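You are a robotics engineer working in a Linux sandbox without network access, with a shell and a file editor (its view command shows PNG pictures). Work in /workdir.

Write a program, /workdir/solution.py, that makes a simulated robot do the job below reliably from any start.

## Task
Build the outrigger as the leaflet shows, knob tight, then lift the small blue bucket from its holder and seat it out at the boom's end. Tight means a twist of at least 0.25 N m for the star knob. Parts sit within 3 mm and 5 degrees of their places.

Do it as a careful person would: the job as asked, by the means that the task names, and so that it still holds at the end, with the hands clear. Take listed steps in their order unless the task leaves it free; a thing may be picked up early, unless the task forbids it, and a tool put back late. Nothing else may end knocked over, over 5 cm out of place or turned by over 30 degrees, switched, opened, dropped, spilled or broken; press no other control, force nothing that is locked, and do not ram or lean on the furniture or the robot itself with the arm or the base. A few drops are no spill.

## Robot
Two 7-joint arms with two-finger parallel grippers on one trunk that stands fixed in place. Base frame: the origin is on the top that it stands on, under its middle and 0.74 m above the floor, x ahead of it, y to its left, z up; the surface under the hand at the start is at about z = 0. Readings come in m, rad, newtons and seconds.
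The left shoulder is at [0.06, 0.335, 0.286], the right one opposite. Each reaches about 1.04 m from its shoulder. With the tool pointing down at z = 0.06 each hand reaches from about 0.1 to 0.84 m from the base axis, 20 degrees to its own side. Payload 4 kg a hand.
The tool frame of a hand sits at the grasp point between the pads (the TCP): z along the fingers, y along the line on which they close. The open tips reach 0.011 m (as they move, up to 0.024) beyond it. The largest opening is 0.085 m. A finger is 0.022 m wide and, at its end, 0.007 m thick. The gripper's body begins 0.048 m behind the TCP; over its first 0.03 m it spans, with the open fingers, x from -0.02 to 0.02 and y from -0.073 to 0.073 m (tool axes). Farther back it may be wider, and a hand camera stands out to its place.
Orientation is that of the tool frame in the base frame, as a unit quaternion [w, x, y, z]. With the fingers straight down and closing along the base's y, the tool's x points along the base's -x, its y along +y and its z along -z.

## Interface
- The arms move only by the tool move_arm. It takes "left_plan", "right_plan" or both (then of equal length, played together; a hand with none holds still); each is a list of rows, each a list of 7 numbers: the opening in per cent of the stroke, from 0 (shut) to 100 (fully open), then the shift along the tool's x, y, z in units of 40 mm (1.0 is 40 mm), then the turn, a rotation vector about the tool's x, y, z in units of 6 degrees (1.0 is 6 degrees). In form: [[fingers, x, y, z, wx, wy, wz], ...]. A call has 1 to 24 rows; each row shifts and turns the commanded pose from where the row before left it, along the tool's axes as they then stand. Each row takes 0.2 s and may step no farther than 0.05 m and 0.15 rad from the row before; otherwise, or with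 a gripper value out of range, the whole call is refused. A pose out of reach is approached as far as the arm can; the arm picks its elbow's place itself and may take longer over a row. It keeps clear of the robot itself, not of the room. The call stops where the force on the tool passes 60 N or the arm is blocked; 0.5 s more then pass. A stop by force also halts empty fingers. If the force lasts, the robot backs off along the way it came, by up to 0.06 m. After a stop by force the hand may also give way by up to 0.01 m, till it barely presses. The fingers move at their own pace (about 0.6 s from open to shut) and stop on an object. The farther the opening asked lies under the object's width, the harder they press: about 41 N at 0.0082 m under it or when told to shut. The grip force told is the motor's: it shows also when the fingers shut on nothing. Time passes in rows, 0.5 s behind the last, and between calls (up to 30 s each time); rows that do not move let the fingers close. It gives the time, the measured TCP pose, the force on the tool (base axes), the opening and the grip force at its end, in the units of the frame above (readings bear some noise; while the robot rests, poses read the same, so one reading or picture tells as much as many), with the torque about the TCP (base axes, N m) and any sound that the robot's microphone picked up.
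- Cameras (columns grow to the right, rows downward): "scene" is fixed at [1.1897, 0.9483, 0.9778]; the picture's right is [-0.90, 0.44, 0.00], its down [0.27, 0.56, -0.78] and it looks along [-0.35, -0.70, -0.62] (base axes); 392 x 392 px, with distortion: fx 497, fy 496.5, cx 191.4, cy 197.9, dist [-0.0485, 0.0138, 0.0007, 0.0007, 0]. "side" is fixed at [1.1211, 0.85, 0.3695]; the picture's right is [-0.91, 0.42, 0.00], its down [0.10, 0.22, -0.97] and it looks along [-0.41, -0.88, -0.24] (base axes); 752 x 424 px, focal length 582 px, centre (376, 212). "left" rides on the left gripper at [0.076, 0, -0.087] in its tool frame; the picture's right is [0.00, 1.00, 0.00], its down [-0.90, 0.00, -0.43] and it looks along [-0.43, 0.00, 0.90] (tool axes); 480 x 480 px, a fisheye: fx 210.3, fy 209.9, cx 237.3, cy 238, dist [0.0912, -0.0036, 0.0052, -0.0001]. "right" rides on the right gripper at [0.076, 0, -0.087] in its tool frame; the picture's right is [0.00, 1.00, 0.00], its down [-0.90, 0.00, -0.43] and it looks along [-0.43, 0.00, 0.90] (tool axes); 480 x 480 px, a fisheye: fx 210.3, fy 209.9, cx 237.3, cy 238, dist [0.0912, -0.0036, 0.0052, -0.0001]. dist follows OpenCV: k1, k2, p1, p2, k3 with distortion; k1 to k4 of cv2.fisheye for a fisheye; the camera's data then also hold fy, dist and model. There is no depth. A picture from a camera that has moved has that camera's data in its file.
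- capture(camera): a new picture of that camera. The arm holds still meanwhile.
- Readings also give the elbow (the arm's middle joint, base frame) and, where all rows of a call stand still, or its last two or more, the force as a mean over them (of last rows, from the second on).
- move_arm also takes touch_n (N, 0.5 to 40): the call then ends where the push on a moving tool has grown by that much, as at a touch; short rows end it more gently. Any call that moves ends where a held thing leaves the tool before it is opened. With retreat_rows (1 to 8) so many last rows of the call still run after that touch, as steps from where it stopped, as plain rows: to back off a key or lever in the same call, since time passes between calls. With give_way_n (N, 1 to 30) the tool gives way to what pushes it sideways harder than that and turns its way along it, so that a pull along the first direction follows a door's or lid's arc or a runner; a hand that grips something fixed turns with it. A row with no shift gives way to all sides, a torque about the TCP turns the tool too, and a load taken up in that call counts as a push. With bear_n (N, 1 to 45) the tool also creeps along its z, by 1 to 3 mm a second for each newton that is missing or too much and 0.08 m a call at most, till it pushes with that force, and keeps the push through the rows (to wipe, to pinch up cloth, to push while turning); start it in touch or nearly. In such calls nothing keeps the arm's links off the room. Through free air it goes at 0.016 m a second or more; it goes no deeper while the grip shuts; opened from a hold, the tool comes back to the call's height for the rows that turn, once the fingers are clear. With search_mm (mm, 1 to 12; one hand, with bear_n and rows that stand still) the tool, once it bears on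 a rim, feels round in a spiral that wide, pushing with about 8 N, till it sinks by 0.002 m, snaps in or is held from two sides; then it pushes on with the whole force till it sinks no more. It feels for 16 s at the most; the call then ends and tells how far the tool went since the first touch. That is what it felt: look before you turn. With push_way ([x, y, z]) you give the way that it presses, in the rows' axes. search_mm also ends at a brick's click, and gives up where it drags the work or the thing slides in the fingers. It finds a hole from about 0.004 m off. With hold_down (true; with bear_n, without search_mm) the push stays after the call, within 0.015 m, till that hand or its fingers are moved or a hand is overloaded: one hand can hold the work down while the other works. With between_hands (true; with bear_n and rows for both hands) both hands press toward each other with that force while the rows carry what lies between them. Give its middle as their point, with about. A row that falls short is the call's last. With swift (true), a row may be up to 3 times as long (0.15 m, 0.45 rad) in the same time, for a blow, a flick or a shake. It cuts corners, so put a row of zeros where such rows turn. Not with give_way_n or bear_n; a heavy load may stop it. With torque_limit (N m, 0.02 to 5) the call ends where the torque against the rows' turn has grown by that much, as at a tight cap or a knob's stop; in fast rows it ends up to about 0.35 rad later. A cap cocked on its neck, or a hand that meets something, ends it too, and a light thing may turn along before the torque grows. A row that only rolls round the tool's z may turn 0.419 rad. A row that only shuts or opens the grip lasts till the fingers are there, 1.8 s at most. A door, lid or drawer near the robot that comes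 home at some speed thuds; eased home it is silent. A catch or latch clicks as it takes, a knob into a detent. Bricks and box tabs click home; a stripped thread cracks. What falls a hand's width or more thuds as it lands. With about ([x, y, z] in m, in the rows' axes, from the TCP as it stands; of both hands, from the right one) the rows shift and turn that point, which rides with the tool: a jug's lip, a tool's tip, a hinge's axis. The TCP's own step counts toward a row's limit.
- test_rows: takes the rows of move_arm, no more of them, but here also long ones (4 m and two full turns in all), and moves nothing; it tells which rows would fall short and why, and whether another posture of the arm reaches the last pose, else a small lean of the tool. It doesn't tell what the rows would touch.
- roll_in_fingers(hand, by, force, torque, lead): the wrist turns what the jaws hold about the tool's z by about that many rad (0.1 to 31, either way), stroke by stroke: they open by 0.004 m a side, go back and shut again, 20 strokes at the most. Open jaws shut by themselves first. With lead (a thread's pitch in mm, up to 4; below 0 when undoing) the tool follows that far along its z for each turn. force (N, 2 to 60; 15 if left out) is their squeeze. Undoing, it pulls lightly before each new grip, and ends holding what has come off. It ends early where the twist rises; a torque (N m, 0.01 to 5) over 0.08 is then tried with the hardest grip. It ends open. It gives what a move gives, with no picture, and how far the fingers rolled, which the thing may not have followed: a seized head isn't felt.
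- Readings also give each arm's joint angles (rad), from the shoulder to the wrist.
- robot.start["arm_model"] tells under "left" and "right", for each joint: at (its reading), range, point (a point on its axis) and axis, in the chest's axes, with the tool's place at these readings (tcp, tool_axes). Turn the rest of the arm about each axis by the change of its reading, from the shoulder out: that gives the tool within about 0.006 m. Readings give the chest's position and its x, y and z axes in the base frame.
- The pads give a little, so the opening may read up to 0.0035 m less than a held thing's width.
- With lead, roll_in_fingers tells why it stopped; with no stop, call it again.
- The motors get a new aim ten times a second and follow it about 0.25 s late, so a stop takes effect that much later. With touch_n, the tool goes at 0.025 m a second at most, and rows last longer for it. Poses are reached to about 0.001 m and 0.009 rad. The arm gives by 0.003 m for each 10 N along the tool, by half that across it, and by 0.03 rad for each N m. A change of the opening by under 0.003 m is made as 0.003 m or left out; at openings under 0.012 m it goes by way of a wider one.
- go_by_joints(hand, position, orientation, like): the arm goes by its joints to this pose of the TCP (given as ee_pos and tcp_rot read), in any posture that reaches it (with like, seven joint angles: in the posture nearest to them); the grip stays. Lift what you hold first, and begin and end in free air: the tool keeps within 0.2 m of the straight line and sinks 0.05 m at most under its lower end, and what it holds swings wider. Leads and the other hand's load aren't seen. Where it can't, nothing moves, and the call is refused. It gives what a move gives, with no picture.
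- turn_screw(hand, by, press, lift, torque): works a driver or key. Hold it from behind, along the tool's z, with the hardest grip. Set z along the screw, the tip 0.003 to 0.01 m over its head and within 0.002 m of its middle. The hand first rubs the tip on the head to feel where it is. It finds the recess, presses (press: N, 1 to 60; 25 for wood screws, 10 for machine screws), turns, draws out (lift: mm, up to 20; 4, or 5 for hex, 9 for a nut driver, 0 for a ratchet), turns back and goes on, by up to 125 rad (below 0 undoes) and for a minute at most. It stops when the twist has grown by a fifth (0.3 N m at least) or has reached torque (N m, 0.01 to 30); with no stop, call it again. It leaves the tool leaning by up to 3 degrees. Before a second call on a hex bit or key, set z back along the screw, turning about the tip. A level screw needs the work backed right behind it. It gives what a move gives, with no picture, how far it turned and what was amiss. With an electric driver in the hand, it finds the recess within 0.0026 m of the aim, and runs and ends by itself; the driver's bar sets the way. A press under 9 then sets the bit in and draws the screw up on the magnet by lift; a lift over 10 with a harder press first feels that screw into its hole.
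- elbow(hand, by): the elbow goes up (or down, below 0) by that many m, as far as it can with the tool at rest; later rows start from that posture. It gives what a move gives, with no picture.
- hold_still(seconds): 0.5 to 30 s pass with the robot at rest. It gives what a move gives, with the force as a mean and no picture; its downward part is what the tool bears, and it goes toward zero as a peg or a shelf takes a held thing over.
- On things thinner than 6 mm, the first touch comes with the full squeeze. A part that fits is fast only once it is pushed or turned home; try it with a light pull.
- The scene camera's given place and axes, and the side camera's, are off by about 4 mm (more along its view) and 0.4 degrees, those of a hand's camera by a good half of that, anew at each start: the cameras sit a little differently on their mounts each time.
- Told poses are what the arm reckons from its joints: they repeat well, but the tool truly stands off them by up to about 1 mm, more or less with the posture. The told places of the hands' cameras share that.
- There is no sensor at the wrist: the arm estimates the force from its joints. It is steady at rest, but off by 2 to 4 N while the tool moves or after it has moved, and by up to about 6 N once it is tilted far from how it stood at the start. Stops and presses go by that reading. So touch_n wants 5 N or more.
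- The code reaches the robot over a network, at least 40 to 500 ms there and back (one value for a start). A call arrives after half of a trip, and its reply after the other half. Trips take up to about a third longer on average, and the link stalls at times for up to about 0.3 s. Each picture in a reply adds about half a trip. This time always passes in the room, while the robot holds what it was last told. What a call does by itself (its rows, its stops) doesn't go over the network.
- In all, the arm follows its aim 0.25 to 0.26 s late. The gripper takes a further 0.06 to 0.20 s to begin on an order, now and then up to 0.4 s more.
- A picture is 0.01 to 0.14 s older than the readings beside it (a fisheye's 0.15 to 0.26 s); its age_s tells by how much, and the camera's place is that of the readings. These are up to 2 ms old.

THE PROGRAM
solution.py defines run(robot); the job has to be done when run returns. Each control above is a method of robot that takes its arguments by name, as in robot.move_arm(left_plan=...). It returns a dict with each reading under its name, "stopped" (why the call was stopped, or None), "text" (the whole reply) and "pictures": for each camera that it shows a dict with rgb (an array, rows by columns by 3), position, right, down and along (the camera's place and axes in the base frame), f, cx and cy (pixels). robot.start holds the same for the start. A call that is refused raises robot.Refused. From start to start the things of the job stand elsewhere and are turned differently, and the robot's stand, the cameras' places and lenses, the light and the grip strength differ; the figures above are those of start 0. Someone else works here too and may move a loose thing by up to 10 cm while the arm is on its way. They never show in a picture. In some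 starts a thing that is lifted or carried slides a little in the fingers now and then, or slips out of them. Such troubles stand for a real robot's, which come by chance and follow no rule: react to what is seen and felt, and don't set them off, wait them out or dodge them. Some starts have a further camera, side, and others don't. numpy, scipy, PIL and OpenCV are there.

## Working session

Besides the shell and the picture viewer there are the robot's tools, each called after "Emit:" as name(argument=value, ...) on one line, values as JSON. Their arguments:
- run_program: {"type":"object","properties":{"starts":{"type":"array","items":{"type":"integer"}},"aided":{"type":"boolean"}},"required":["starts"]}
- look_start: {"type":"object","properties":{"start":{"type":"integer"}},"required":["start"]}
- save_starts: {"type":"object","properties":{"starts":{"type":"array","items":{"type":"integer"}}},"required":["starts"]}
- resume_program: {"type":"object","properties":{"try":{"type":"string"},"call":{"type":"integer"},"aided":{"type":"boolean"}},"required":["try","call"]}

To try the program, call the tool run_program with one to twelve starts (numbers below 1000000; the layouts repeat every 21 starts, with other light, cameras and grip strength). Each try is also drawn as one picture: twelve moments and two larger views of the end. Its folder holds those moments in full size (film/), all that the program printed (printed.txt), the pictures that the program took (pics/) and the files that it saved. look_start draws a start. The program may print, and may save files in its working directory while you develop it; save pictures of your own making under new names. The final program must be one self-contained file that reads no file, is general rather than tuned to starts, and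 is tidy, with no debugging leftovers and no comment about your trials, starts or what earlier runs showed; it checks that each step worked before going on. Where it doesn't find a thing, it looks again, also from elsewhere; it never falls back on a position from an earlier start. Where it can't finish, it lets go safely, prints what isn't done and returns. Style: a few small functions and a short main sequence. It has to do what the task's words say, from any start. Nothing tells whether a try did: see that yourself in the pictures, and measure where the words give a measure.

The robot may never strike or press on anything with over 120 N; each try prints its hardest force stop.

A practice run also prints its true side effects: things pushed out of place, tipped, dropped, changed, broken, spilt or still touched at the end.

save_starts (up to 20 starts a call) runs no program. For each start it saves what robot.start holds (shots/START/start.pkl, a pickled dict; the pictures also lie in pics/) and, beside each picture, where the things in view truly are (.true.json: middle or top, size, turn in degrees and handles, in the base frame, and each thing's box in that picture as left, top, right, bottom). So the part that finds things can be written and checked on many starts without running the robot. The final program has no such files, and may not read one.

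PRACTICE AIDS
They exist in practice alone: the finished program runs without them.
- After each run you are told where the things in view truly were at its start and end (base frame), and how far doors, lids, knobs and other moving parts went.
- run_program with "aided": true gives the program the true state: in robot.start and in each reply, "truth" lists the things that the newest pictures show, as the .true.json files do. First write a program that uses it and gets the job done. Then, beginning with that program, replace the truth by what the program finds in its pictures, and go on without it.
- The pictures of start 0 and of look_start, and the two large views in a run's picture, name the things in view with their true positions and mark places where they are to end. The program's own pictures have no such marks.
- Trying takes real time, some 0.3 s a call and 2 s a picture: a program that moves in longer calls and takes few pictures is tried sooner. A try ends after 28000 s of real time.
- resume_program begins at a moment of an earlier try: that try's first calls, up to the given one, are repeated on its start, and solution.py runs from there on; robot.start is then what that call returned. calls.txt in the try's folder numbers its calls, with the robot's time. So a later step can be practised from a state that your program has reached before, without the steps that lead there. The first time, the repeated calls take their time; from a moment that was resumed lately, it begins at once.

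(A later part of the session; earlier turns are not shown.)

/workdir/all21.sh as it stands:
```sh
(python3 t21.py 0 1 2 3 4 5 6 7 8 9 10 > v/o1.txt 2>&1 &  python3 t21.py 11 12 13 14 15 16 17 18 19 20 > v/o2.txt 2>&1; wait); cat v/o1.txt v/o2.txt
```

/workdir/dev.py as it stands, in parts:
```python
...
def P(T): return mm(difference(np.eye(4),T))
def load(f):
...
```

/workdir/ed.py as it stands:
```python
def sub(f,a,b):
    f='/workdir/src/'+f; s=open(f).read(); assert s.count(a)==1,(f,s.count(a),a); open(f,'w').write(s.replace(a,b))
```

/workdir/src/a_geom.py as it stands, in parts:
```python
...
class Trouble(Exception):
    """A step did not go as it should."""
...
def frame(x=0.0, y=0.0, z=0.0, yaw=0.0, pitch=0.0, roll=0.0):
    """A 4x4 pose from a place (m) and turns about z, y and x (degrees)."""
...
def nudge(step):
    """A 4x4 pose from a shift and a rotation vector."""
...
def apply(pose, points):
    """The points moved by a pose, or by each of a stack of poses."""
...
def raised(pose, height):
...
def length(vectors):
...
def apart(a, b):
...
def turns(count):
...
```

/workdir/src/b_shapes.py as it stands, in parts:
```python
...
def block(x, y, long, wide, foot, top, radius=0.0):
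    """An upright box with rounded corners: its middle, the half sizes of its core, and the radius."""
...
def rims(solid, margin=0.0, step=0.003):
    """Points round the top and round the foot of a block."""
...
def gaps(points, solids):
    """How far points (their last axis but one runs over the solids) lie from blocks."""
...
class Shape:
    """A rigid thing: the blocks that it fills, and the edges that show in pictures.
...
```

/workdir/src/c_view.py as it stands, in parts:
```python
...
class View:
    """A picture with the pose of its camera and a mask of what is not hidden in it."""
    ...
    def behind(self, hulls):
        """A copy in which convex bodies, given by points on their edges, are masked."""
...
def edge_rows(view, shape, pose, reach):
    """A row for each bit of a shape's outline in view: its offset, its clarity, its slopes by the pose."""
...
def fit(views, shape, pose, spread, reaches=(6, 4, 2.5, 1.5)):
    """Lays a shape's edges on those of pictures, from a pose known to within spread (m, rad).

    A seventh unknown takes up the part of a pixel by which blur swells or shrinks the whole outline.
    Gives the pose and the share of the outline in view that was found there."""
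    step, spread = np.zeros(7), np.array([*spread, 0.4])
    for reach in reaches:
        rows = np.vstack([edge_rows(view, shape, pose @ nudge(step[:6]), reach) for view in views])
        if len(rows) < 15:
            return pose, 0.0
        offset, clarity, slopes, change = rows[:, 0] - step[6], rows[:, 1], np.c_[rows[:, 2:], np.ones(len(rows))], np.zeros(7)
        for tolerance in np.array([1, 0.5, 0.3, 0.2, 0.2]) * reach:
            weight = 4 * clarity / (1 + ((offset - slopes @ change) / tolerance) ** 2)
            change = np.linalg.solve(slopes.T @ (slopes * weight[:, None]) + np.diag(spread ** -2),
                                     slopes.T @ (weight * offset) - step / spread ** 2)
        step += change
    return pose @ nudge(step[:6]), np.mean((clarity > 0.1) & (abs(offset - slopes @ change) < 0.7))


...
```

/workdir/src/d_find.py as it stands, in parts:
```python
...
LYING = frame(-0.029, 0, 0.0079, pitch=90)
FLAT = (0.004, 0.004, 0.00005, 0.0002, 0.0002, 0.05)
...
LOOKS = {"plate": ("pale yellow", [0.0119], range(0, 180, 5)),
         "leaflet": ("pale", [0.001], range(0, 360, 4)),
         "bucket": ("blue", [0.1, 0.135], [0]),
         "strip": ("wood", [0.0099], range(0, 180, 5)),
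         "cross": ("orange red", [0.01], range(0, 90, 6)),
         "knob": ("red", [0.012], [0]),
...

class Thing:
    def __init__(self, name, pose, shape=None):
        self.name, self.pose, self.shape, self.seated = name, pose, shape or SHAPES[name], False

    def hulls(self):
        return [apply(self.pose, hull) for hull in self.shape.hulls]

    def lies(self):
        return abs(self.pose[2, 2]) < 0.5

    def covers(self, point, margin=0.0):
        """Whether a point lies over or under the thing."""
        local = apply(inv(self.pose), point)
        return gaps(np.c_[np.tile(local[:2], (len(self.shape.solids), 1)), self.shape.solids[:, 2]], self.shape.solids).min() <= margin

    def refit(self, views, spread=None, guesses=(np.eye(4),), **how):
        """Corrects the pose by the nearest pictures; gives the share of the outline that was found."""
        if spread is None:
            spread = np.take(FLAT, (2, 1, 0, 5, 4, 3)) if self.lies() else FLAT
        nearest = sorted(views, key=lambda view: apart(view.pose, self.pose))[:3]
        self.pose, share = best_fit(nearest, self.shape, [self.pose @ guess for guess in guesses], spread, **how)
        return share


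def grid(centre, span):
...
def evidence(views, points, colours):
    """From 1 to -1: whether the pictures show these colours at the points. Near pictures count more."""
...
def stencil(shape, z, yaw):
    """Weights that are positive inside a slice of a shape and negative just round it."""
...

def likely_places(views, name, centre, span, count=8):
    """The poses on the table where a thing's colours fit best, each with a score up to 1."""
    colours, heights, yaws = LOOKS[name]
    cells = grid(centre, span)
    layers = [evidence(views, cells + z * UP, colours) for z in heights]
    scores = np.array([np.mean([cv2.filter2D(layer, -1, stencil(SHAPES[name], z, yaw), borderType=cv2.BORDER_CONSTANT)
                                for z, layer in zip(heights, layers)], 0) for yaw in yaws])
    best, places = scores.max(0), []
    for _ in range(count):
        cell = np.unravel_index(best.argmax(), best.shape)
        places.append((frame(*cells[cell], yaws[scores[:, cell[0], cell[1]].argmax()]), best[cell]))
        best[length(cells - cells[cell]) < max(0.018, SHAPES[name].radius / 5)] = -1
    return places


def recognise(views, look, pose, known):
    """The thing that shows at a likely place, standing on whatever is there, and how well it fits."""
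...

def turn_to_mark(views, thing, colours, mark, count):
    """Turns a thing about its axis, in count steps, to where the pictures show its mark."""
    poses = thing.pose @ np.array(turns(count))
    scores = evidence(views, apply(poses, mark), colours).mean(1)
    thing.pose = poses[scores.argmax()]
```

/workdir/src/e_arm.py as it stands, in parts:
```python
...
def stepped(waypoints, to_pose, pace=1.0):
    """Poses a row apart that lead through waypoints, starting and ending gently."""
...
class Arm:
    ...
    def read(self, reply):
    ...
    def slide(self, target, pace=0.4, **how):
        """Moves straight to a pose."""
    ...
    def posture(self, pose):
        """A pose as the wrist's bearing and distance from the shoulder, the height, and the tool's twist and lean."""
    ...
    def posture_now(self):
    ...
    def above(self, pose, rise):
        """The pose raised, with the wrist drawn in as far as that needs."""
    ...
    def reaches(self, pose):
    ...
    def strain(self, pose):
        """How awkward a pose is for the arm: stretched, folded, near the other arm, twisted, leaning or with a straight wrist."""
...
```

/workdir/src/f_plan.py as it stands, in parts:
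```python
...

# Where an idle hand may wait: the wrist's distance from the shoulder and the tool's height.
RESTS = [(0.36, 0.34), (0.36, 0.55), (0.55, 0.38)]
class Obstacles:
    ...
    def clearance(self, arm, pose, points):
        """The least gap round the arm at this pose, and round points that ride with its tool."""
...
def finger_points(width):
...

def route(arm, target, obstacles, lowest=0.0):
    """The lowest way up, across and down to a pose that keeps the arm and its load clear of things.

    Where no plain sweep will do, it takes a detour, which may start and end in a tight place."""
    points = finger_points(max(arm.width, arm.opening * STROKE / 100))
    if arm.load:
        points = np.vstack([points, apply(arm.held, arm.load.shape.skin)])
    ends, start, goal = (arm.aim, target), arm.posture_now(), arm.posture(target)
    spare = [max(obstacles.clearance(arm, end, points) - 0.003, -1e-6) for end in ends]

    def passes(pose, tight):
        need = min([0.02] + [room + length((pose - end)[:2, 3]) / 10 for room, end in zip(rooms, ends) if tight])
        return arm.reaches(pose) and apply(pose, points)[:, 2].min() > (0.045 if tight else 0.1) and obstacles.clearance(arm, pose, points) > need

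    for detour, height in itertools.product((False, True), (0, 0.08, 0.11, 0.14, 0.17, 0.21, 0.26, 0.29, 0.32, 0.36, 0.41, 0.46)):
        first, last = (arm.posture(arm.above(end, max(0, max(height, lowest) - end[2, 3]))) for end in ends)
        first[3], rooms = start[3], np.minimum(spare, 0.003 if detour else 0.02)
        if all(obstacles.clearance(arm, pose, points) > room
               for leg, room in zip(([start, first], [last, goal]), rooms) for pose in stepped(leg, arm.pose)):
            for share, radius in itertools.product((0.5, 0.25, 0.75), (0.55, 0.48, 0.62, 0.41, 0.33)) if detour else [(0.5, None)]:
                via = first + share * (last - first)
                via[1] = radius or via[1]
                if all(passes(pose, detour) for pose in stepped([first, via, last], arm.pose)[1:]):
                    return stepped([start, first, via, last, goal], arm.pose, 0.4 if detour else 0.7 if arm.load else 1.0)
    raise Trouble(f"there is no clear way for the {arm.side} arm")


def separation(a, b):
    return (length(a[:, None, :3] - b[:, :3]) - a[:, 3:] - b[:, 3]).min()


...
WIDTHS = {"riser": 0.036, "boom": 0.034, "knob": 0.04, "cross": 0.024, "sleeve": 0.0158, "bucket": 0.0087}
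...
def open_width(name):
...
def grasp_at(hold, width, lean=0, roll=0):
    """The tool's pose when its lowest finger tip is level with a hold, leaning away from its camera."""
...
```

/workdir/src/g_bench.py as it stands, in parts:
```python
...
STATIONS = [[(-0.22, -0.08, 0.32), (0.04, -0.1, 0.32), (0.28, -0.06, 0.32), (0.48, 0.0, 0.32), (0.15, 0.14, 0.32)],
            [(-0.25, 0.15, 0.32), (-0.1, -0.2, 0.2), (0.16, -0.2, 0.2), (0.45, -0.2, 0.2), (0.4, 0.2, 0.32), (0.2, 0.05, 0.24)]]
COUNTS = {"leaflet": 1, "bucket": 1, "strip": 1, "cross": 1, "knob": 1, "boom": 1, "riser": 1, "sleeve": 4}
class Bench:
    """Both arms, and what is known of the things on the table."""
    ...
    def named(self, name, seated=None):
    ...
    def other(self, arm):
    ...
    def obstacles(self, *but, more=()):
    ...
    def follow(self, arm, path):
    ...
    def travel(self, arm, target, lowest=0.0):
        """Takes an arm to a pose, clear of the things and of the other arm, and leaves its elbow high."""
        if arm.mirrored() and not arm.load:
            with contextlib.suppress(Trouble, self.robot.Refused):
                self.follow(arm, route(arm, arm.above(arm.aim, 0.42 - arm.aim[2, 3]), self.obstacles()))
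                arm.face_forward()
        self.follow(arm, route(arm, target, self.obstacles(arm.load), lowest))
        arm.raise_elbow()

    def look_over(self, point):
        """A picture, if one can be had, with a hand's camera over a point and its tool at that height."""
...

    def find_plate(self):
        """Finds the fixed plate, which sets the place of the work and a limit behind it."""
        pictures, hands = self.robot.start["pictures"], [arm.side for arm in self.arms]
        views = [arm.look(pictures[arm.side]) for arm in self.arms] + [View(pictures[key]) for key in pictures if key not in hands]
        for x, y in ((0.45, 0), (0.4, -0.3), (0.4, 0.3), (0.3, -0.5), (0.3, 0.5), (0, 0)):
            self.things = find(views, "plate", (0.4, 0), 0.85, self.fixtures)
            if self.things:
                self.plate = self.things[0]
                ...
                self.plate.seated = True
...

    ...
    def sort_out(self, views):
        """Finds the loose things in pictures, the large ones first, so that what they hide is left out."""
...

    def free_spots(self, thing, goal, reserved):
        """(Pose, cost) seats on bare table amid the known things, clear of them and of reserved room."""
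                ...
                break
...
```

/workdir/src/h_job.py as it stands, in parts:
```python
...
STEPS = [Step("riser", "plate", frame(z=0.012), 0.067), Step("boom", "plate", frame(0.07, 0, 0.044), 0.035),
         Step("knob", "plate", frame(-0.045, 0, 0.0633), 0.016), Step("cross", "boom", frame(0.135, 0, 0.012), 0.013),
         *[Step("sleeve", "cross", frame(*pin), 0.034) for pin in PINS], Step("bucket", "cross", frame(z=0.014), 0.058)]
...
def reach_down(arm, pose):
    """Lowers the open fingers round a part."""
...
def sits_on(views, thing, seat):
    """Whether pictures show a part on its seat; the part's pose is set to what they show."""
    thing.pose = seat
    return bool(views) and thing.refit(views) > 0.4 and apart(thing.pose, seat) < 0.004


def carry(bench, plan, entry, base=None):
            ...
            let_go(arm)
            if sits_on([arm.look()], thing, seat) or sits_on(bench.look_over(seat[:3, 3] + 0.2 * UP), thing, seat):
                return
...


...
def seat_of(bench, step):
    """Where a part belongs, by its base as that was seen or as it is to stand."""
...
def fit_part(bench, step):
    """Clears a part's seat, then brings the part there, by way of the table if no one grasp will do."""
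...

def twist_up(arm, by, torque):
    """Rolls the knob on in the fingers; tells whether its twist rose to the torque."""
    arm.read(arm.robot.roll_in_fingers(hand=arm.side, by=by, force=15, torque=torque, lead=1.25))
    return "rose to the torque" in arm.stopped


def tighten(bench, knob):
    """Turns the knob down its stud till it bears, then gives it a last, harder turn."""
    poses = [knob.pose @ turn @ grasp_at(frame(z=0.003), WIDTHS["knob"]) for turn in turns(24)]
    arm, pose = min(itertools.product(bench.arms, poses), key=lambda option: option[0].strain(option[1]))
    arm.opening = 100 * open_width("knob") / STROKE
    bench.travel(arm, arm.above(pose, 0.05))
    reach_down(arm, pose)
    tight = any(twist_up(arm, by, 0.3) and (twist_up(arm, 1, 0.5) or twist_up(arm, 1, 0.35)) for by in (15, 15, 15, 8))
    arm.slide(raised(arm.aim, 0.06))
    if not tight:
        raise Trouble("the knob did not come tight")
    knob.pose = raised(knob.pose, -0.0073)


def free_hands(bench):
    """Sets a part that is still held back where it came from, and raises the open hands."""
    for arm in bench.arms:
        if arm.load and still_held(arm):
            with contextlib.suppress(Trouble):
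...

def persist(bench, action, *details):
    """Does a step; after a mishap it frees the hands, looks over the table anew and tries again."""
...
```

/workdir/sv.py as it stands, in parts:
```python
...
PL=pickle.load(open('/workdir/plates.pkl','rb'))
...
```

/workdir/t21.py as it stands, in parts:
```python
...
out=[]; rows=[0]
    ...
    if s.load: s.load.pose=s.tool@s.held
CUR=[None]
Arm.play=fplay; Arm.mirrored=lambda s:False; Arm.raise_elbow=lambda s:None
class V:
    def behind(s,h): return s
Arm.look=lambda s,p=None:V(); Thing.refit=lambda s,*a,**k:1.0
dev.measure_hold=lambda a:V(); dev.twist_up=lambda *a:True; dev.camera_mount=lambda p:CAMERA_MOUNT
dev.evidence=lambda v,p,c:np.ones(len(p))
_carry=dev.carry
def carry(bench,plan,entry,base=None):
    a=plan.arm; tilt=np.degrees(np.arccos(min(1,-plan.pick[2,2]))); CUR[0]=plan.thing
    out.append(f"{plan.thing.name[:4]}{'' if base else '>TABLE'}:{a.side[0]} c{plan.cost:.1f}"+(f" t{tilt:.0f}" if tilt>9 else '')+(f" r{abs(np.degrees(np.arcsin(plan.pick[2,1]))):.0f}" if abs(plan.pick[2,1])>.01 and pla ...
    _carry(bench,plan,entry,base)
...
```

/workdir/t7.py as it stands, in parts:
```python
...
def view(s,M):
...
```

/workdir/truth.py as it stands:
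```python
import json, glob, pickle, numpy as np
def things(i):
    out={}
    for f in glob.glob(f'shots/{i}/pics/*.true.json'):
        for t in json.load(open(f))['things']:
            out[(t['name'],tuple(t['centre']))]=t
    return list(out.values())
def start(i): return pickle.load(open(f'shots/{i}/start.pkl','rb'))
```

View /workdir/v/a.png

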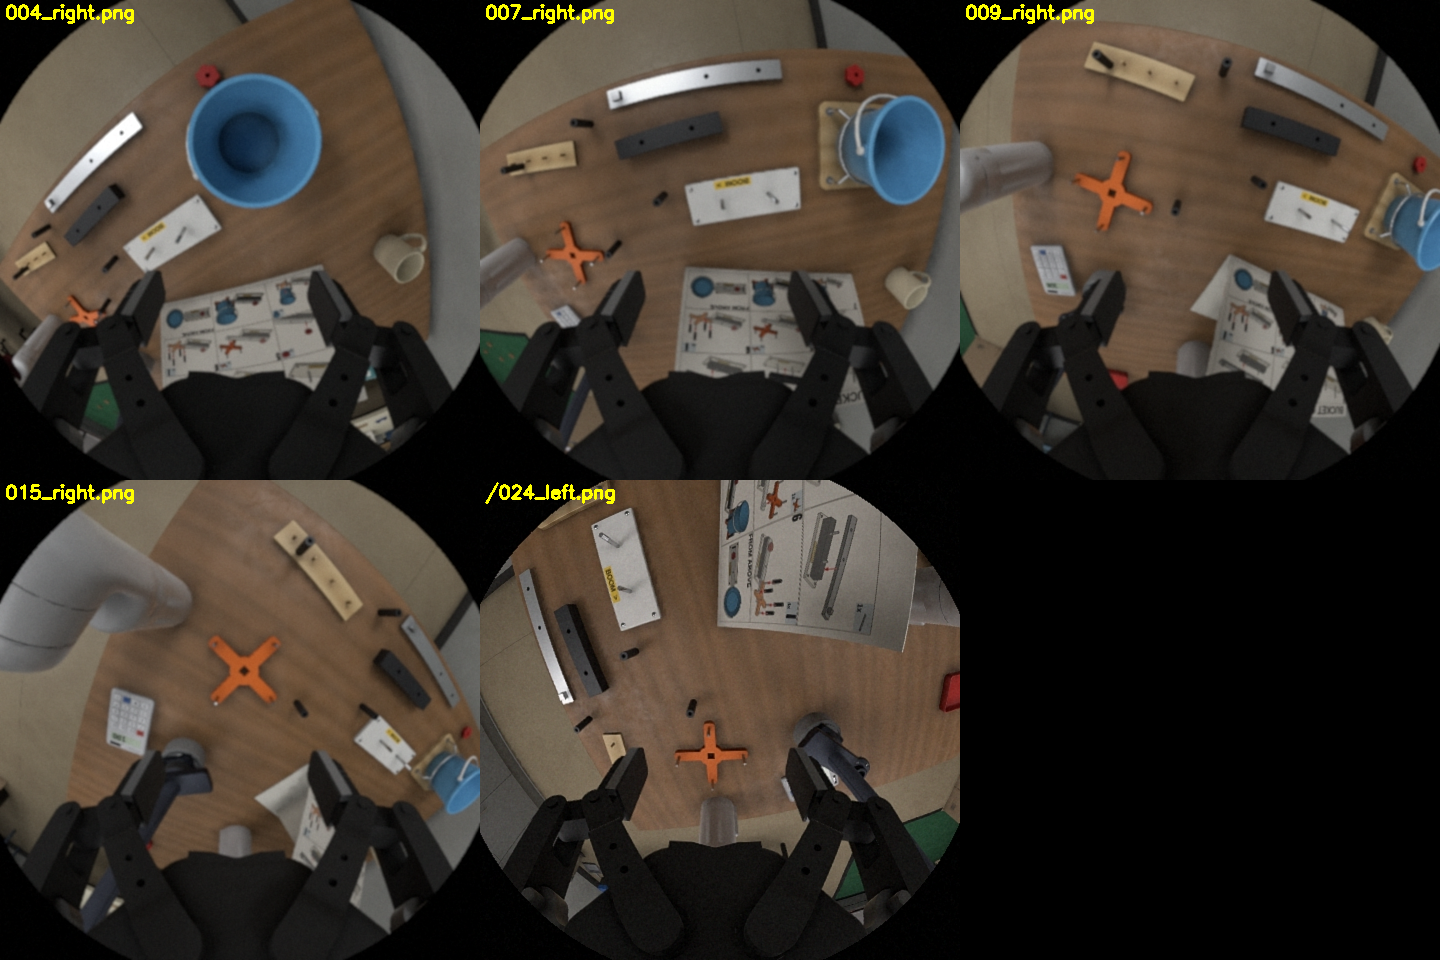

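```bash
cd /workdir; cat > t23.py <<'E'
from sv import *
import dev
class R: pass
def run_views(d,i,names):
    r=R(); r.start=start(i); arms={s:Arm(r,s) for s in('left','right')}; out=[]
    for f in names:
        j=json.load(open(f[:-4]+'.json')); j={k:(np.array(v) if isinstance(v,list) else v) for k,v in j.items()}; j['rgb']=cv2.imread(f)[...,::-1].copy()
        a=arms['left' if 'left' in f else 'right']
        if not hasattr(a,'told'): a.told=inv(a.tool)@View(r.start['pictures'][a.side]).pose
        T=View(j).pose; u,_,vt=np.linalg.svd(T[:3,:3]); T[:3,:3]=u@vt
        a.tool=T@inv(a.told); out.append(a.look(j))
    return r,out
def verbose_find(views,name,centre,span,known,count=1):
    for look in [look for look in LOOKS if look.endswith(name)]:
        for pose,score in likely_places(views,look,centre,span,4+2*count):
            t,share=recognise(views,look,pose,known)
            if score>.2: print(look,P(inv(B.plate.pose)@t.pose)[:3].round(),f'{score:.2f} {share:.2f} -> {score*share:.2f}')
if __name__=='__main__':
    d='runs/026_start2'; fs=[f for f in sorted(glob.glob(d+'/pics/0[0-2]*.png')) if '000_' not in f][:5]
    r,V=run_views(d,2,fs); B=Bench(r); B.plate=Thing('plate',PL[2]); B.plate.seated=True; B.things=[B.plate]
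    _f=dev.find
    def f(views,name,*a):
        if name=='sleeve': verbose_find(views,name,*a)
        return _f(views,name,*a)
    dev.find=f; B.sort_out(V); print([(t.name,P(inv(B.plate.pose)@t.pose)[:3].round().tolist()) for t in B.things])
E
python3 t23.py
```

```text
sleeve [156. -29.  -0.] 0.78 0.68 -> 0.53
sleeve [ 267. -201.   -0.] 0.67 0.84 -> 0.57
sleeve [289.  57.  -0.] 0.67 0.62 -> 0.42
sleeve [129. 455.   0.] 0.58 0.00 -> 0.00
sleeve [527. 436.   0.] 0.49 0.42 -> 0.21
sleeve [-348. -280.   -0.] 0.48 0.19 -> 0.09
sleeve [114. 470.   0.] 0.42 0.00 -> 0.00
sleeve [ 466. -175.   10.] 0.40 0.77 -> 0.31
sleeve [-353. -301.   -0.] 0.39 0.31 -> 0.12
sleeve [ 205. -123.   -0.] 0.37 0.24 -> 0.09
sleeve [143. 441.   0.] 0.36 0.00 -> 0.00
sleeve [  30. -151.   -0.] 0.35 0.20 -> 0.07
lying sleeve [-564. -115.    8.] 0.64 0.33 -> 0.21
lying sleeve [-352. -261.    8.] 0.60 0.70 -> 0.42
lying sleeve [-562. -136.    8.] 0.59 0.38 -> 0.22
lying sleeve [-562.  173.    8.] 0.59 0.26 -> 0.15
lying sleeve [-563.  -95.    8.] 0.59 0.35 -> 0.21
lying sleeve [-562.  129.    8.] 0.56 0.24 -> 0.14
lying sleeve [-563.  193.    8.] 0.54 0.27 -> 0.14
lying sleeve [-556.  -73.    8.] 0.54 0.22 -> 0.12
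lying sleeve [-562.  153.    8.] 0.54 0.23 -> 0.12
lying sleeve [-562.  107.    8.] 0.53 0.20 -> 0.10
lying sleeve [540. 440.   8.] 0.51 0.38 -> 0.20
lying sleeve [376. 290.   8.] 0.51 0.09 -> 0.05
[('plate', [0.0, -0.0, -0.0]), ('leaflet', [-28.0, 290.0, -0.0]), ('bucket', [-241.0, -71.0, 14.0]), ('holder', [-241.0, -71.0, -0.0]), ('strip', [414.0, -174.0, -0.0]), ('cross', [421.0, 61.0, -0.0]), ('knob', [-244.0, -209.0, -0.0]), ('boom', [58.0, -226.0, -0.0]), ('riser', [118.0, -136.0, -0.0]), ('sleeve', [267.0, -201.0, -0.0]), ('sleeve', [156.0, -29.0, -0.0]), ('sleeve', [-352.0, -261.0, 8.0]), ('sleeve', [289.0, 57.0, -0.0])]
```

```bash
cd /workdir; python3 - <<'E'
from ed import sub
s=open('src/f_plan.py').read()
a=s.index('def route'); b=s.index('def separation')
s=s[:a]+'''def route(arm, target, obstacles, lowest=0.0, mouth=None):
    """The lowest way up, across and down to a pose that keeps the arm and its load clear of things.

    The load goes round the bucket's mouth if it can: what fell in there could not be fetched out."""
    points = finger_points(max(arm.width, arm.opening * STROKE / 100))
    load = apply(arm.held, arm.load.shape.skin) if arm.load else np.zeros((0, 3))
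    points, ends, start, goal = np.vstack([points, load]), (arm.aim, target), arm.posture_now(), arm.posture(target)
    spare = [max(obstacles.clearance(arm, end, points) - 0.003, -1e-6) for end in ends]

    def passes(pose, care):
        need = min(0.02, *[care.room + length((pose - end)[:2, 3]) / 10 for end in ends])
        return (arm.reaches(pose) and apply(pose, points)[:, 2].min() > care.floor
                and (mouth is None or (length(apply(pose, load)[:, :2] - mouth) > care.berth).all())
                and obstacles.clearance(arm, pose, points) > need)

    for care, height in itertools.product(CARES, HEIGHTS):
        first, last = (arm.posture(arm.above(end, max(0, max(height, lowest) - end[2, 3]))) for end in ends)
        first[3] = start[3]
        if all(obstacles.clearance(arm, pose, points) > min(room, care.room)
               for leg, room in zip(([start, first], [last, goal]), spare) for pose in stepped(leg, arm.pose)):
            for share, radius in care.detours:
                via = first + share * (last - first)
                via[1] = radius or via[1]
                if all(passes(pose, care) for pose in stepped([first, via, last], arm.pose)[1:]):
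                    return stepped([start, first, via, last, goal], arm.pose, min(care.pace, 0.7 if arm.load else 1.0))
    raise Trouble(f"there is no clear way for the {arm.side} arm")


'''+s[b:]
s=s.replace('''# Where an idle hand may wait''','''HEIGHTS = (0, 0.08, 0.11, 0.14, 0.17, 0.21, 0.26, 0.29, 0.32, 0.36, 0.41, 0.46)
# A detour: the share of the sweep at which it turns, and the wrist's distance from the shoulder there.
DETOURS = list(itertools.product((0.5, 0.25, 0.75, 0, 1), (None, 0.55, 0.48, 0.62, 0.69, 0.41, 0.33)))
# Ways to travel, the best first: room at the ends, least height, berth round the bucket, pace, detours.
Care = collections.namedtuple("Care", "room floor berth pace detours")
CARES = [Care(0.02, 0.1, 0.11, 1.0, DETOURS[:1]), Care(0.012, 0.1, 0.11, 0.6, DETOURS),
         Care(0.003, 0.045, 0.095, 0.4, DETOURS), Care(0.003, 0.045, 0.0, 0.4, DETOURS)]
# Where an idle hand may wait''')
open('src/f_plan.py','w').write(s)
sub('g_bench.py','''        self.follow(arm, route(arm, target, self.obstacles(arm.load), lowest))
''','''        mouth = next((bucket.pose[:2, 3] for bucket in self.named("bucket") if bucket is not arm.load), None)
        self.follow(arm, route(arm, target, self.obstacles(arm.load), lowest, mouth))
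''')
s=open('src/d_find.py').read()
a=s.index('def likely_places'); b=s.index('def turn_to_mark')
s=s[:a]+'''def likely_places(views, name, centre, span):
    """The poses on the table where a thing's colours fit, the best first, each with a score up to 1."""
    colours, heights, yaws = LOOKS[name]
    cells = grid(centre, span)
    layers = [evidence(views, cells + z * UP, colours) for z in heights]
    scores = np.array([np.mean([cv2.filter2D(layer, -1, stencil(SHAPES[name], z, yaw), borderType=cv2.BORDER_CONSTANT)
                                for z, layer in zip(heights, layers)], 0) for yaw in yaws])
    best = scores.max(0)
    while best.max() > 0.2:
        cell = np.unravel_index(best.argmax(), best.shape)
        yield frame(*cells[cell], yaws[scores[:, cell[0], cell[1]].argmax()]), best[cell]
        best[length(cells - cells[cell]) < max(0.018, SHAPES[name].radius / 5)] = -1


def recognise(views, look, pose, known):
    """The thing that shows at a likely place, standing on whatever is there, and how well it fits."""
    thing = Thing(look.split()[-1], pose @ LYING if look == "lying sleeve" else pose)
    if look == "leaflet":
        return thing, thing.refit(views, (0.02, 0.02, *FLAT[2:5], 0.1), turns(2), reaches=(16, 10, 6, 3, 2))
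    floors = [other.shape.solids[0, 5] * 2 for other in known if other.name in ("plate", "strip") and other.covers(pose[:3, 3])]
    thing.pose = raised(thing.pose, max(floors, default=0))
    return thing, thing.refit(views, guesses=GUESSES.get(look, turns(1)))


def taken(point, things):
    """Whether a point lies in one of these things, the flat ones aside."""
    return any(gaps(apply(inv(thing.pose), point), thing.shape.solids).min() < 0.004
               for thing in things if thing.name not in ("plate", "strip", "holder"))


def candidates(views, name, centre, span, known):
    """(Score, thing) for all that looks like a thing of one kind round a centre, the best first."""
    found = []
    for look in [look for look in LOOKS if look.endswith(name)]:
        places = (place for place in likely_places(views, look, centre, span) if not taken(place[0][:3, 3], known))
        for pose, score in itertools.islice(places, {"leaflet": 16, "sleeve": 10}.get(look, 6)):
            thing, share = recognise(views, look, pose, known)
            found.append((score * share, thing))
    return sorted(found, key=lambda pair: -pair[0])


'''+s[b:]
s=s.replace('''

class Thing:''','''
# What colours leave open: which way round a thing lies, how the knob's lobes stand, whether the bucket is in its holder.
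GUESSES = {"plate": turns(2), "boom": turns(2), "knob": turns(18)[:3], "bucket": [frame(z=0.014), frame()]}


class Thing:''',1)
open('src/d_find.py','w').write(s)
s=open('src/g_bench.py').read()
a=s.index('    def find_plate'); b=s.index('    def free_spots')
s=s[:a]+'''    def look_at(self, pose):
        return self.look_over(pose[:3, 3] + 0.19 * UP)

    def find_plate(self):
        """Finds the fixed plate, which sets the place of the work and a limit behind it."""
        pictures, hands = self.robot.start["pictures"], [arm.side for arm in self.arms]
        views = [arm.look(pictures[arm.side]) for arm in self.arms] + [View(pictures[key]) for key in pictures if key not in hands]
        for x, y in ((0.45, 0), (0.4, -0.3), (0.4, 0.3), (0.3, -0.5), (0.3, 0.5), (0, 0)):
            for score, self.plate in candidates(views, "plate", (0.4, 0), 0.85, self.fixtures):
                if score > 0.3:
                    turn_to_mark(views, self.plate, "yellow", rims(LABEL, -0.004)[0], 2)
                    self.things, self.plate.seated = [self.plate], True
                    return self.fixtures.append(Thing("limit", self.plate.pose, Shape([block(-0.6, 0, 0.3, 3, 0, 1.2)])))
            views += self.look_over(np.array([x, y, 0.32])) if x else []
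        raise Trouble("the plate was not found")

    def survey(self):
        """Looks over the table and finds anew all that is loose; looks again from elsewhere for what is missing."""
        self.views = []
        for stations in STATIONS:
            for station in stations:
                self.views += self.look_over(apply(self.plate.pose, np.array(station)))
            self.sort_out(self.views)
            if all(len(self.named(name)) == count for name, count in COUNTS.items() if name != "strip"):
                return

    def sort_out(self, views):
        """Finds the loose things in pictures, the large ones first, so that what they hide is left out."""
        self.things = [thing for thing in self.things if thing.seated or thing.name == "holder"]
        built = [hull for thing in self.things if thing.name in WIDTHS for hull in thing.hulls()]
        views = [view.behind(built) for view in views]
        if not built:
            self.plate.refit(views)
        for name, count in COUNTS.items():
            if len(self.named(name)) < count:
                self.find(views, name, count)
            if name in ("leaflet", "bucket"):
                views = [view.behind([hull for thing in self.named(name) for hull in thing.hulls()]) for view in views]

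    def find(self, views, name, count):
        """Adds the things of one kind that pictures show; a doubtful one has to pass a closer look."""
        for score, thing in candidates(views, name, apply(self.plate.pose, np.array([0.12, 0, 0])), 0.62, self.things + self.fixtures):
            if score < 0.16 or len(self.named(name)) == count:
                return
            if not taken(apply(thing.pose, thing.shape.solids[0, :3]), self.things + self.fixtures):
                if score > 0.5 or name in ("leaflet", "bucket") or thing.refit(self.look_at(thing.pose)) > 0.6:
                    self.things.append(thing)
                if name == "bucket":
                    turn_to_mark(views, thing, "pale", HANDLE, 180)
                if name == "bucket" and thing.pose[2, 3] > 0.007:
                    self.things = [other for other in self.things if other.name != "holder"] + [Thing("holder", raised(thing.pose, -0.014))]

'''+s[b:]
open('src/g_bench.py','w').write(s)
sub('c_view.py','rows = np.vstack([edge_rows(view, shape, pose @ nudge(step[:6]), reach) for view in views])','rows = np.vstack([np.zeros((0, 8))] + [edge_rows(view, shape, pose @ nudge(step[:6]), reach) for view in views])')
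sub('h_job.py','''    thing.pose = seat
    return bool(views) and thing.refit(views) > 0.4 and apart(thing.pose, seat) < 0.004
''','''    thing.pose = seat
    return thing.refit(views, guesses=GUESSES["knob"] if thing.name == "knob" else turns(1)) > 0.6 and apart(thing.pose, seat) < 0.004
''')
sub('h_job.py','''            if sits_on([arm.look()], thing, seat) or sits_on(bench.look_over(seat[:3, 3] + 0.2 * UP), thing, seat):''','''            if sits_on([arm.look()], thing, seat):''')
s=open('src/h_job.py').read()
a=s.index('def persist')
s=s[:a]+'''def do_step(bench, step):
    """Fits a part; after a mishap it frees the hands, looks at the seat and over the table, and tries again."""
    for attempts in range(5, -1, -1):
        try:
            return fit_part(bench, step)
        except Trouble as trouble:
            if not attempts:
                raise
            print(f"Looking again: {trouble}.")
        free_hands(bench)
        part = Thing(step.name, seat_of(bench, step))
        part.seated = sits_on(bench.look_at(part.pose), part, part.pose)
        bench.things += [part] * int(part.seated)
        bench.survey()
        if part.seated:
            return part


def run(robot):
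    bench, to_do = Bench(robot), list(STEPS)
    try:
        bench.find_plate()
        bench.survey()
        while to_do:
            part = do_step(bench, to_do[0])
            if part.name == "knob":
                tighten(bench, part)
            to_do.pop(0)
        print("The outrigger is built, the knob is tight and the bucket is seated.")
    except (Trouble, robot.Refused) as trouble:
        print(f"Stopped: {trouble}. Not done: {', '.join(step.name for step in to_do)}.")
    free_hands(bench)
'''
a=s.index('def twist_up'); b=s.index('def free_hands')
s=s[:a]+'''def twist_up(arm, by, torque):
    """Rolls the knob on in the fingers; tells whether its twist rose to the torque."""
    arm.read(arm.robot.roll_in_fingers(hand=arm.side, by=by, force=15, torque=torque, lead=1.25))
    return "rose to the torque" in arm.stopped and arm.width > 0.03


def tighten(bench, knob):
    """Turns the knob down its stud till it bears, then gives it a last, harder turn."""
    poses = [knob.pose @ turn @ grasp_at(frame(z=0.003), WIDTHS["knob"]) for turn in turns(24)]
    for arm, pose in sorted(itertools.product(bench.arms, poses), key=lambda option: option[0].strain(option[1]))[:3]:
        with contextlib.suppress(Trouble):
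            arm.opening = 100 * open_width("knob") / STROKE
            bench.travel(arm, arm.above(pose, 0.05))
            reach_down(arm, pose)
            tight = any(twist_up(arm, by, 0.3) and (twist_up(arm, 1, 0.5) or twist_up(arm, 1, 0.35)) for by in (15, 15, 15, 8))
            arm.slide(raised(arm.aim, 0.06))
            if tight:
                knob.pose = raised(knob.pose, -0.0073)
                return
        free_hands(bench)
    raise Trouble("the knob did not come tight")


'''+s[b:]
open('src/h_job.py','w').write(s)
E
grep -h roll_in runs/026_start1/log.txt | cut -c1-420; cat >> t21.py <<'E'
E
python3 - <<'E'
s=open('/workdir/t21.py').read()
s=s.replace("CUR=[None]\n","""CUR=[None]
_route=dev.route
def route(arm,*a,**k):
    t=time.time(); p=_route(arm,*a,**k)
    if arm.load and len(a)>3 and a[3] is not None:
        d=min(length((q@arm.held)[:2,3]-a[3]) for q in p)
        if d<.115: out.append(f'OVER{d:.3f}')
    if time.time()-t>1.5: out.append(f'slow{time.time()-t:.0f}')
    return p
dev.route=route
""")
open('/workdir/t21.py','w').write(s)
E
bash all21.sh | cut -c1-260
```

```text
  #90 t304 roll_in_fingers {'hand': 'right', 'by': 15, 'force': 15, 'torque': 0.3, 'lead': 1.25} p[ 544.6 -113.5   87.1] F[-1.3  1.2 -0.8] w58.8  ['fingers rolled: 14.992', 'strokes: 6']
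  #91 t365 roll_in_fingers {'hand': 'right', 'by': 15, 'force': 15, 'torque': 0.3, 'lead': 1.25} p[ 545.2 -113.3   85.1] F[0.5 0.2 0.5] w60.1  ['fingers rolled: 13.614', 'strokes: 5']
  #92 t420 roll_in_fingers {'hand': 'right', 'by': 15, 'force': 15, 'torque': 0.3, 'lead': 1.25} p[ 544.4 -113.6   83.3] F[ 0.3 -0.1  0.2] w60.1 q[ 0.7  0.8  0.5  1.5 -0.5  0.9 -2.1] the twist at the wrist rose to the torque asked for ['fingers rolled: 8.762', 'strokes: 5']
  #93 t433 roll_in_fingers {'hand': 'right', 'by': 1, 'force': 15, 'torque': 0.5, 'lead': 1.25} p[ 544.6 -113.4   83. ] F[-0.7  0.4  0.2] w58.8 q[ 0.8  0.8  0.6  1.5 -0.5  1.  -2.3] the twist at the wrist rose to the torque asked for ['fingers rolled: 0.209', 'strokes: 2']
0 rise:r c1.2 | boom:r c1.8 t15 | knob:r c0.3 t10 | cros:l c0.0 | slee:l c0.0 | slee:l c0.3 t10 | slee:l c1.1 t20 | slee:r c1.4 t30 | buck:r c0.3 (7s, 1335 rows)
1 slee>TABLE:r c0.1 | rise:r c0.1 | boom:l c0.2 | knob:r c0.7 t20 | cros:r c0.0 | slee:r c0.0 | slee:r c0.0 | slee:l c0.0 | slee:r c1.8 t30 | buck:r c0.3 (135s, 1725 rows)
2 rise:l c0.0 | slee>TABLE:l c0.0 | boom:l c0.2 | knob:l c4.2 t50 | cros:r c0.0 | slee:r c0.0 | slee:l c0.0 | slee:l c0.0 | slee:l c0.7 t15 | buck:r c0.2 (45s, 1638 rows)
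3 rise:r c0.1 | boom:r c6.3 t12 r7 | knob:r c0.6 t10 | slee>TABLE:l c0.0 | cros:l c0.0 | slee:l c0.0 | slee:l c0.0 | slee:l c0.3 t10 | slee:r c0.3 t10 | buck:r c0.3 (9s, 1478 rows)
4 rise:l c0.0 | boom:r c1.0 t15 | knob:r c0.0 | cros:r c0.0 | slee:r c0.0 | slee:r c0.0 | slee:l c0.0 | slee:l c0.0 | buck:r c0.2 (47s, 1576 rows)
5 rise:l c0.1 | boom:r c0.7 | knob:r c0.5 t15 | cros:l c0.0 | slee:r c0.0 | slee:r c0.0 | slee:r c0.0 | slee:l c1.5 t30 | buck:r c1.2 (101s, 1428 rows)
6 rise:r c0.4 t10 | boom:r c5.5 r9 | knob:r c0.7 t20 | slee>TABLE:l c0.0 | cros:l c0.0 | slee:l c0.0 | slee:l c0.0 | slee:l c0.3 t10 | slee:l c5.2 t37 r12 | buck:r c0.3 (25s, 1515 rows)
7 rise:r c0.1 | slee>TABLE:l c0.0 | boom:r c4.5 t16 r5 | knob:r c2.0 | slee>TABLE:l c0.0 | cros:l c0.0 | slee:l c0.0 | slee:r c0.0 | slee:l c0.3 t10 | slee:r c2.6 t10 | buck:r c0.3 (12s, 1644 rows)
8 slee>TABLE:r c0.2 | rise:r c0.1 | boom:r c0.4 | knob:r c0.0 | cros:r c0.0 | slee:r c0.0 | slee:r c0.0 | slee:r c0.4 t10 | slee:r c0.7 t10 | buck:r c0.3 (17s, 1432 rows)
9 slee>TABLE:r c0.0 | rise:l c0.0 | slee>TABLE:l c0.0 | boom:l c0.2 | knob:r c0.4 t10 | cros:r c0.0 | slee:r c0.0 | slee:l c0.0 | slee:r c0.0 | slee:l c0.0 | buck:r c0.2 (79s, 1803 rows)
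10 rise:l c1.1 | boom:r c1.2 t15 | knob:l c1.2 t20 | slow3 | slee>TABLE:r c0.7 | cros:r c0.2 | slee:r c0.0 | slee:r c0.0 | slee:r c0.1 | slee:l c0.3 t10 | buck:r c2.8 (12s, 1626 rows)
11 rise:l c0.0 | slee>TABLE:r c0.0 | boom:l c0.2 | knob:r c1.3 t20 | cros:r c0.0 | slee:r c0.0 | slee:r c0.0 | slee:r c0.0 | slee:r c0.3 t10 | buck:r c0.2 (48s, 1590 rows)
12 rise:l c0.0 | cros>TABLE:r c0.0 | boom:r c0.5 | knob:r c0.3 t10 | cros:r c0.0 | slee:r c0.0 | slee:r c0.0 | slee:r c0.0 | slee:l c1.0 t15 | buck:r c0.2 (69s, 1716 rows)
13 rise:r c1.3 | boom:r c6.9 t17 r9 | knob:r c0.0 | slee>TABLE:l c0.0 | cros:l c0.0 | slee:r c0.0 | slee:r c0.3 t10 | slee:l c0.0 | slee:r c0.6 t10 | buck:r c0.1 (9s, 1488 rows)
14 rise:l c0.0 | boom:l c1.5 t10 | knob:r c0.7 t20 | cros:r c0.0 | slee:r c0.0 | slee:l c0.0 | slee:r c0.3 | slee:r c0.3 t10 | buck:r c0.2 (43s, 1476 rows)
15 rise:l c0.2 | boom:r c0.8 | knob:l c0.0 | cros:r c0.9 t20 | slee:r c0.0 | slee:r c0.0 | slee:r c0.0 | slee:r c0.0 | buck:l c1.2 | slow9 (20s, 1471 rows)
16 slee>TABLE:r c0.0 | rise:l c0.0 | cros>TABLE:r c0.0 | slee>TABLE:r c0.0 | boom:l c0.2 | knob:l c0.7 t20 | cros:r c0.0 | slee:r c0.0 | slee:r c0.0 | slee:l c0.0 | slee:l c0.0 | buck:r c0.2 (70s, 2045 rows)
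17 rise:r c0.1 | cros>TABLE:l c0.0 | boom:r c4.5 t17 r7 | knob:r c0.3 t10 | cros:l c0.0 | slee:r c0.3 t10 | slee:r c0.3 t10 | slee:l c0.0 | slee:r c1.3 t30 | buck:r c0.4 (10s, 1511 rows)
18 slee>TABLE:r c0.1 | rise:r c0.2 | slee>TABLE:l c0.0 | boom:r c6.9 t17 r9 | knob:r c0.3 t10 | cros:l c0.0 | slee:r c0.1 | slee:l c0.3 t10 | slee:l c0.3 t10 | slee:l c0.7 t20 | buck:r c0.4 (9s, 1590 rows)
19 rise:l c0.0 | boom:l c0.2 | knob:r c0.3 t10 | cros:r c0.0 | slee:r c0.3 t10 | slee:l c0.5 t15 | slee:r c1.0 | slee:r c2.0 t30 | buck:r c0.3 (61s, 1557 rows)
20 rise:r c0.1 | boom:r c7.5 t13 r9 | knob:r c0.3 t10 | slee>TABLE:l c0.0 | cros:l c0.0 | slee:r c0.3 t10 | slee:l c0.3 t10 | slee:l c0.3 t10 | slee:r c0.7 | buck:r c0.4 (40s, 1496 rows)
```

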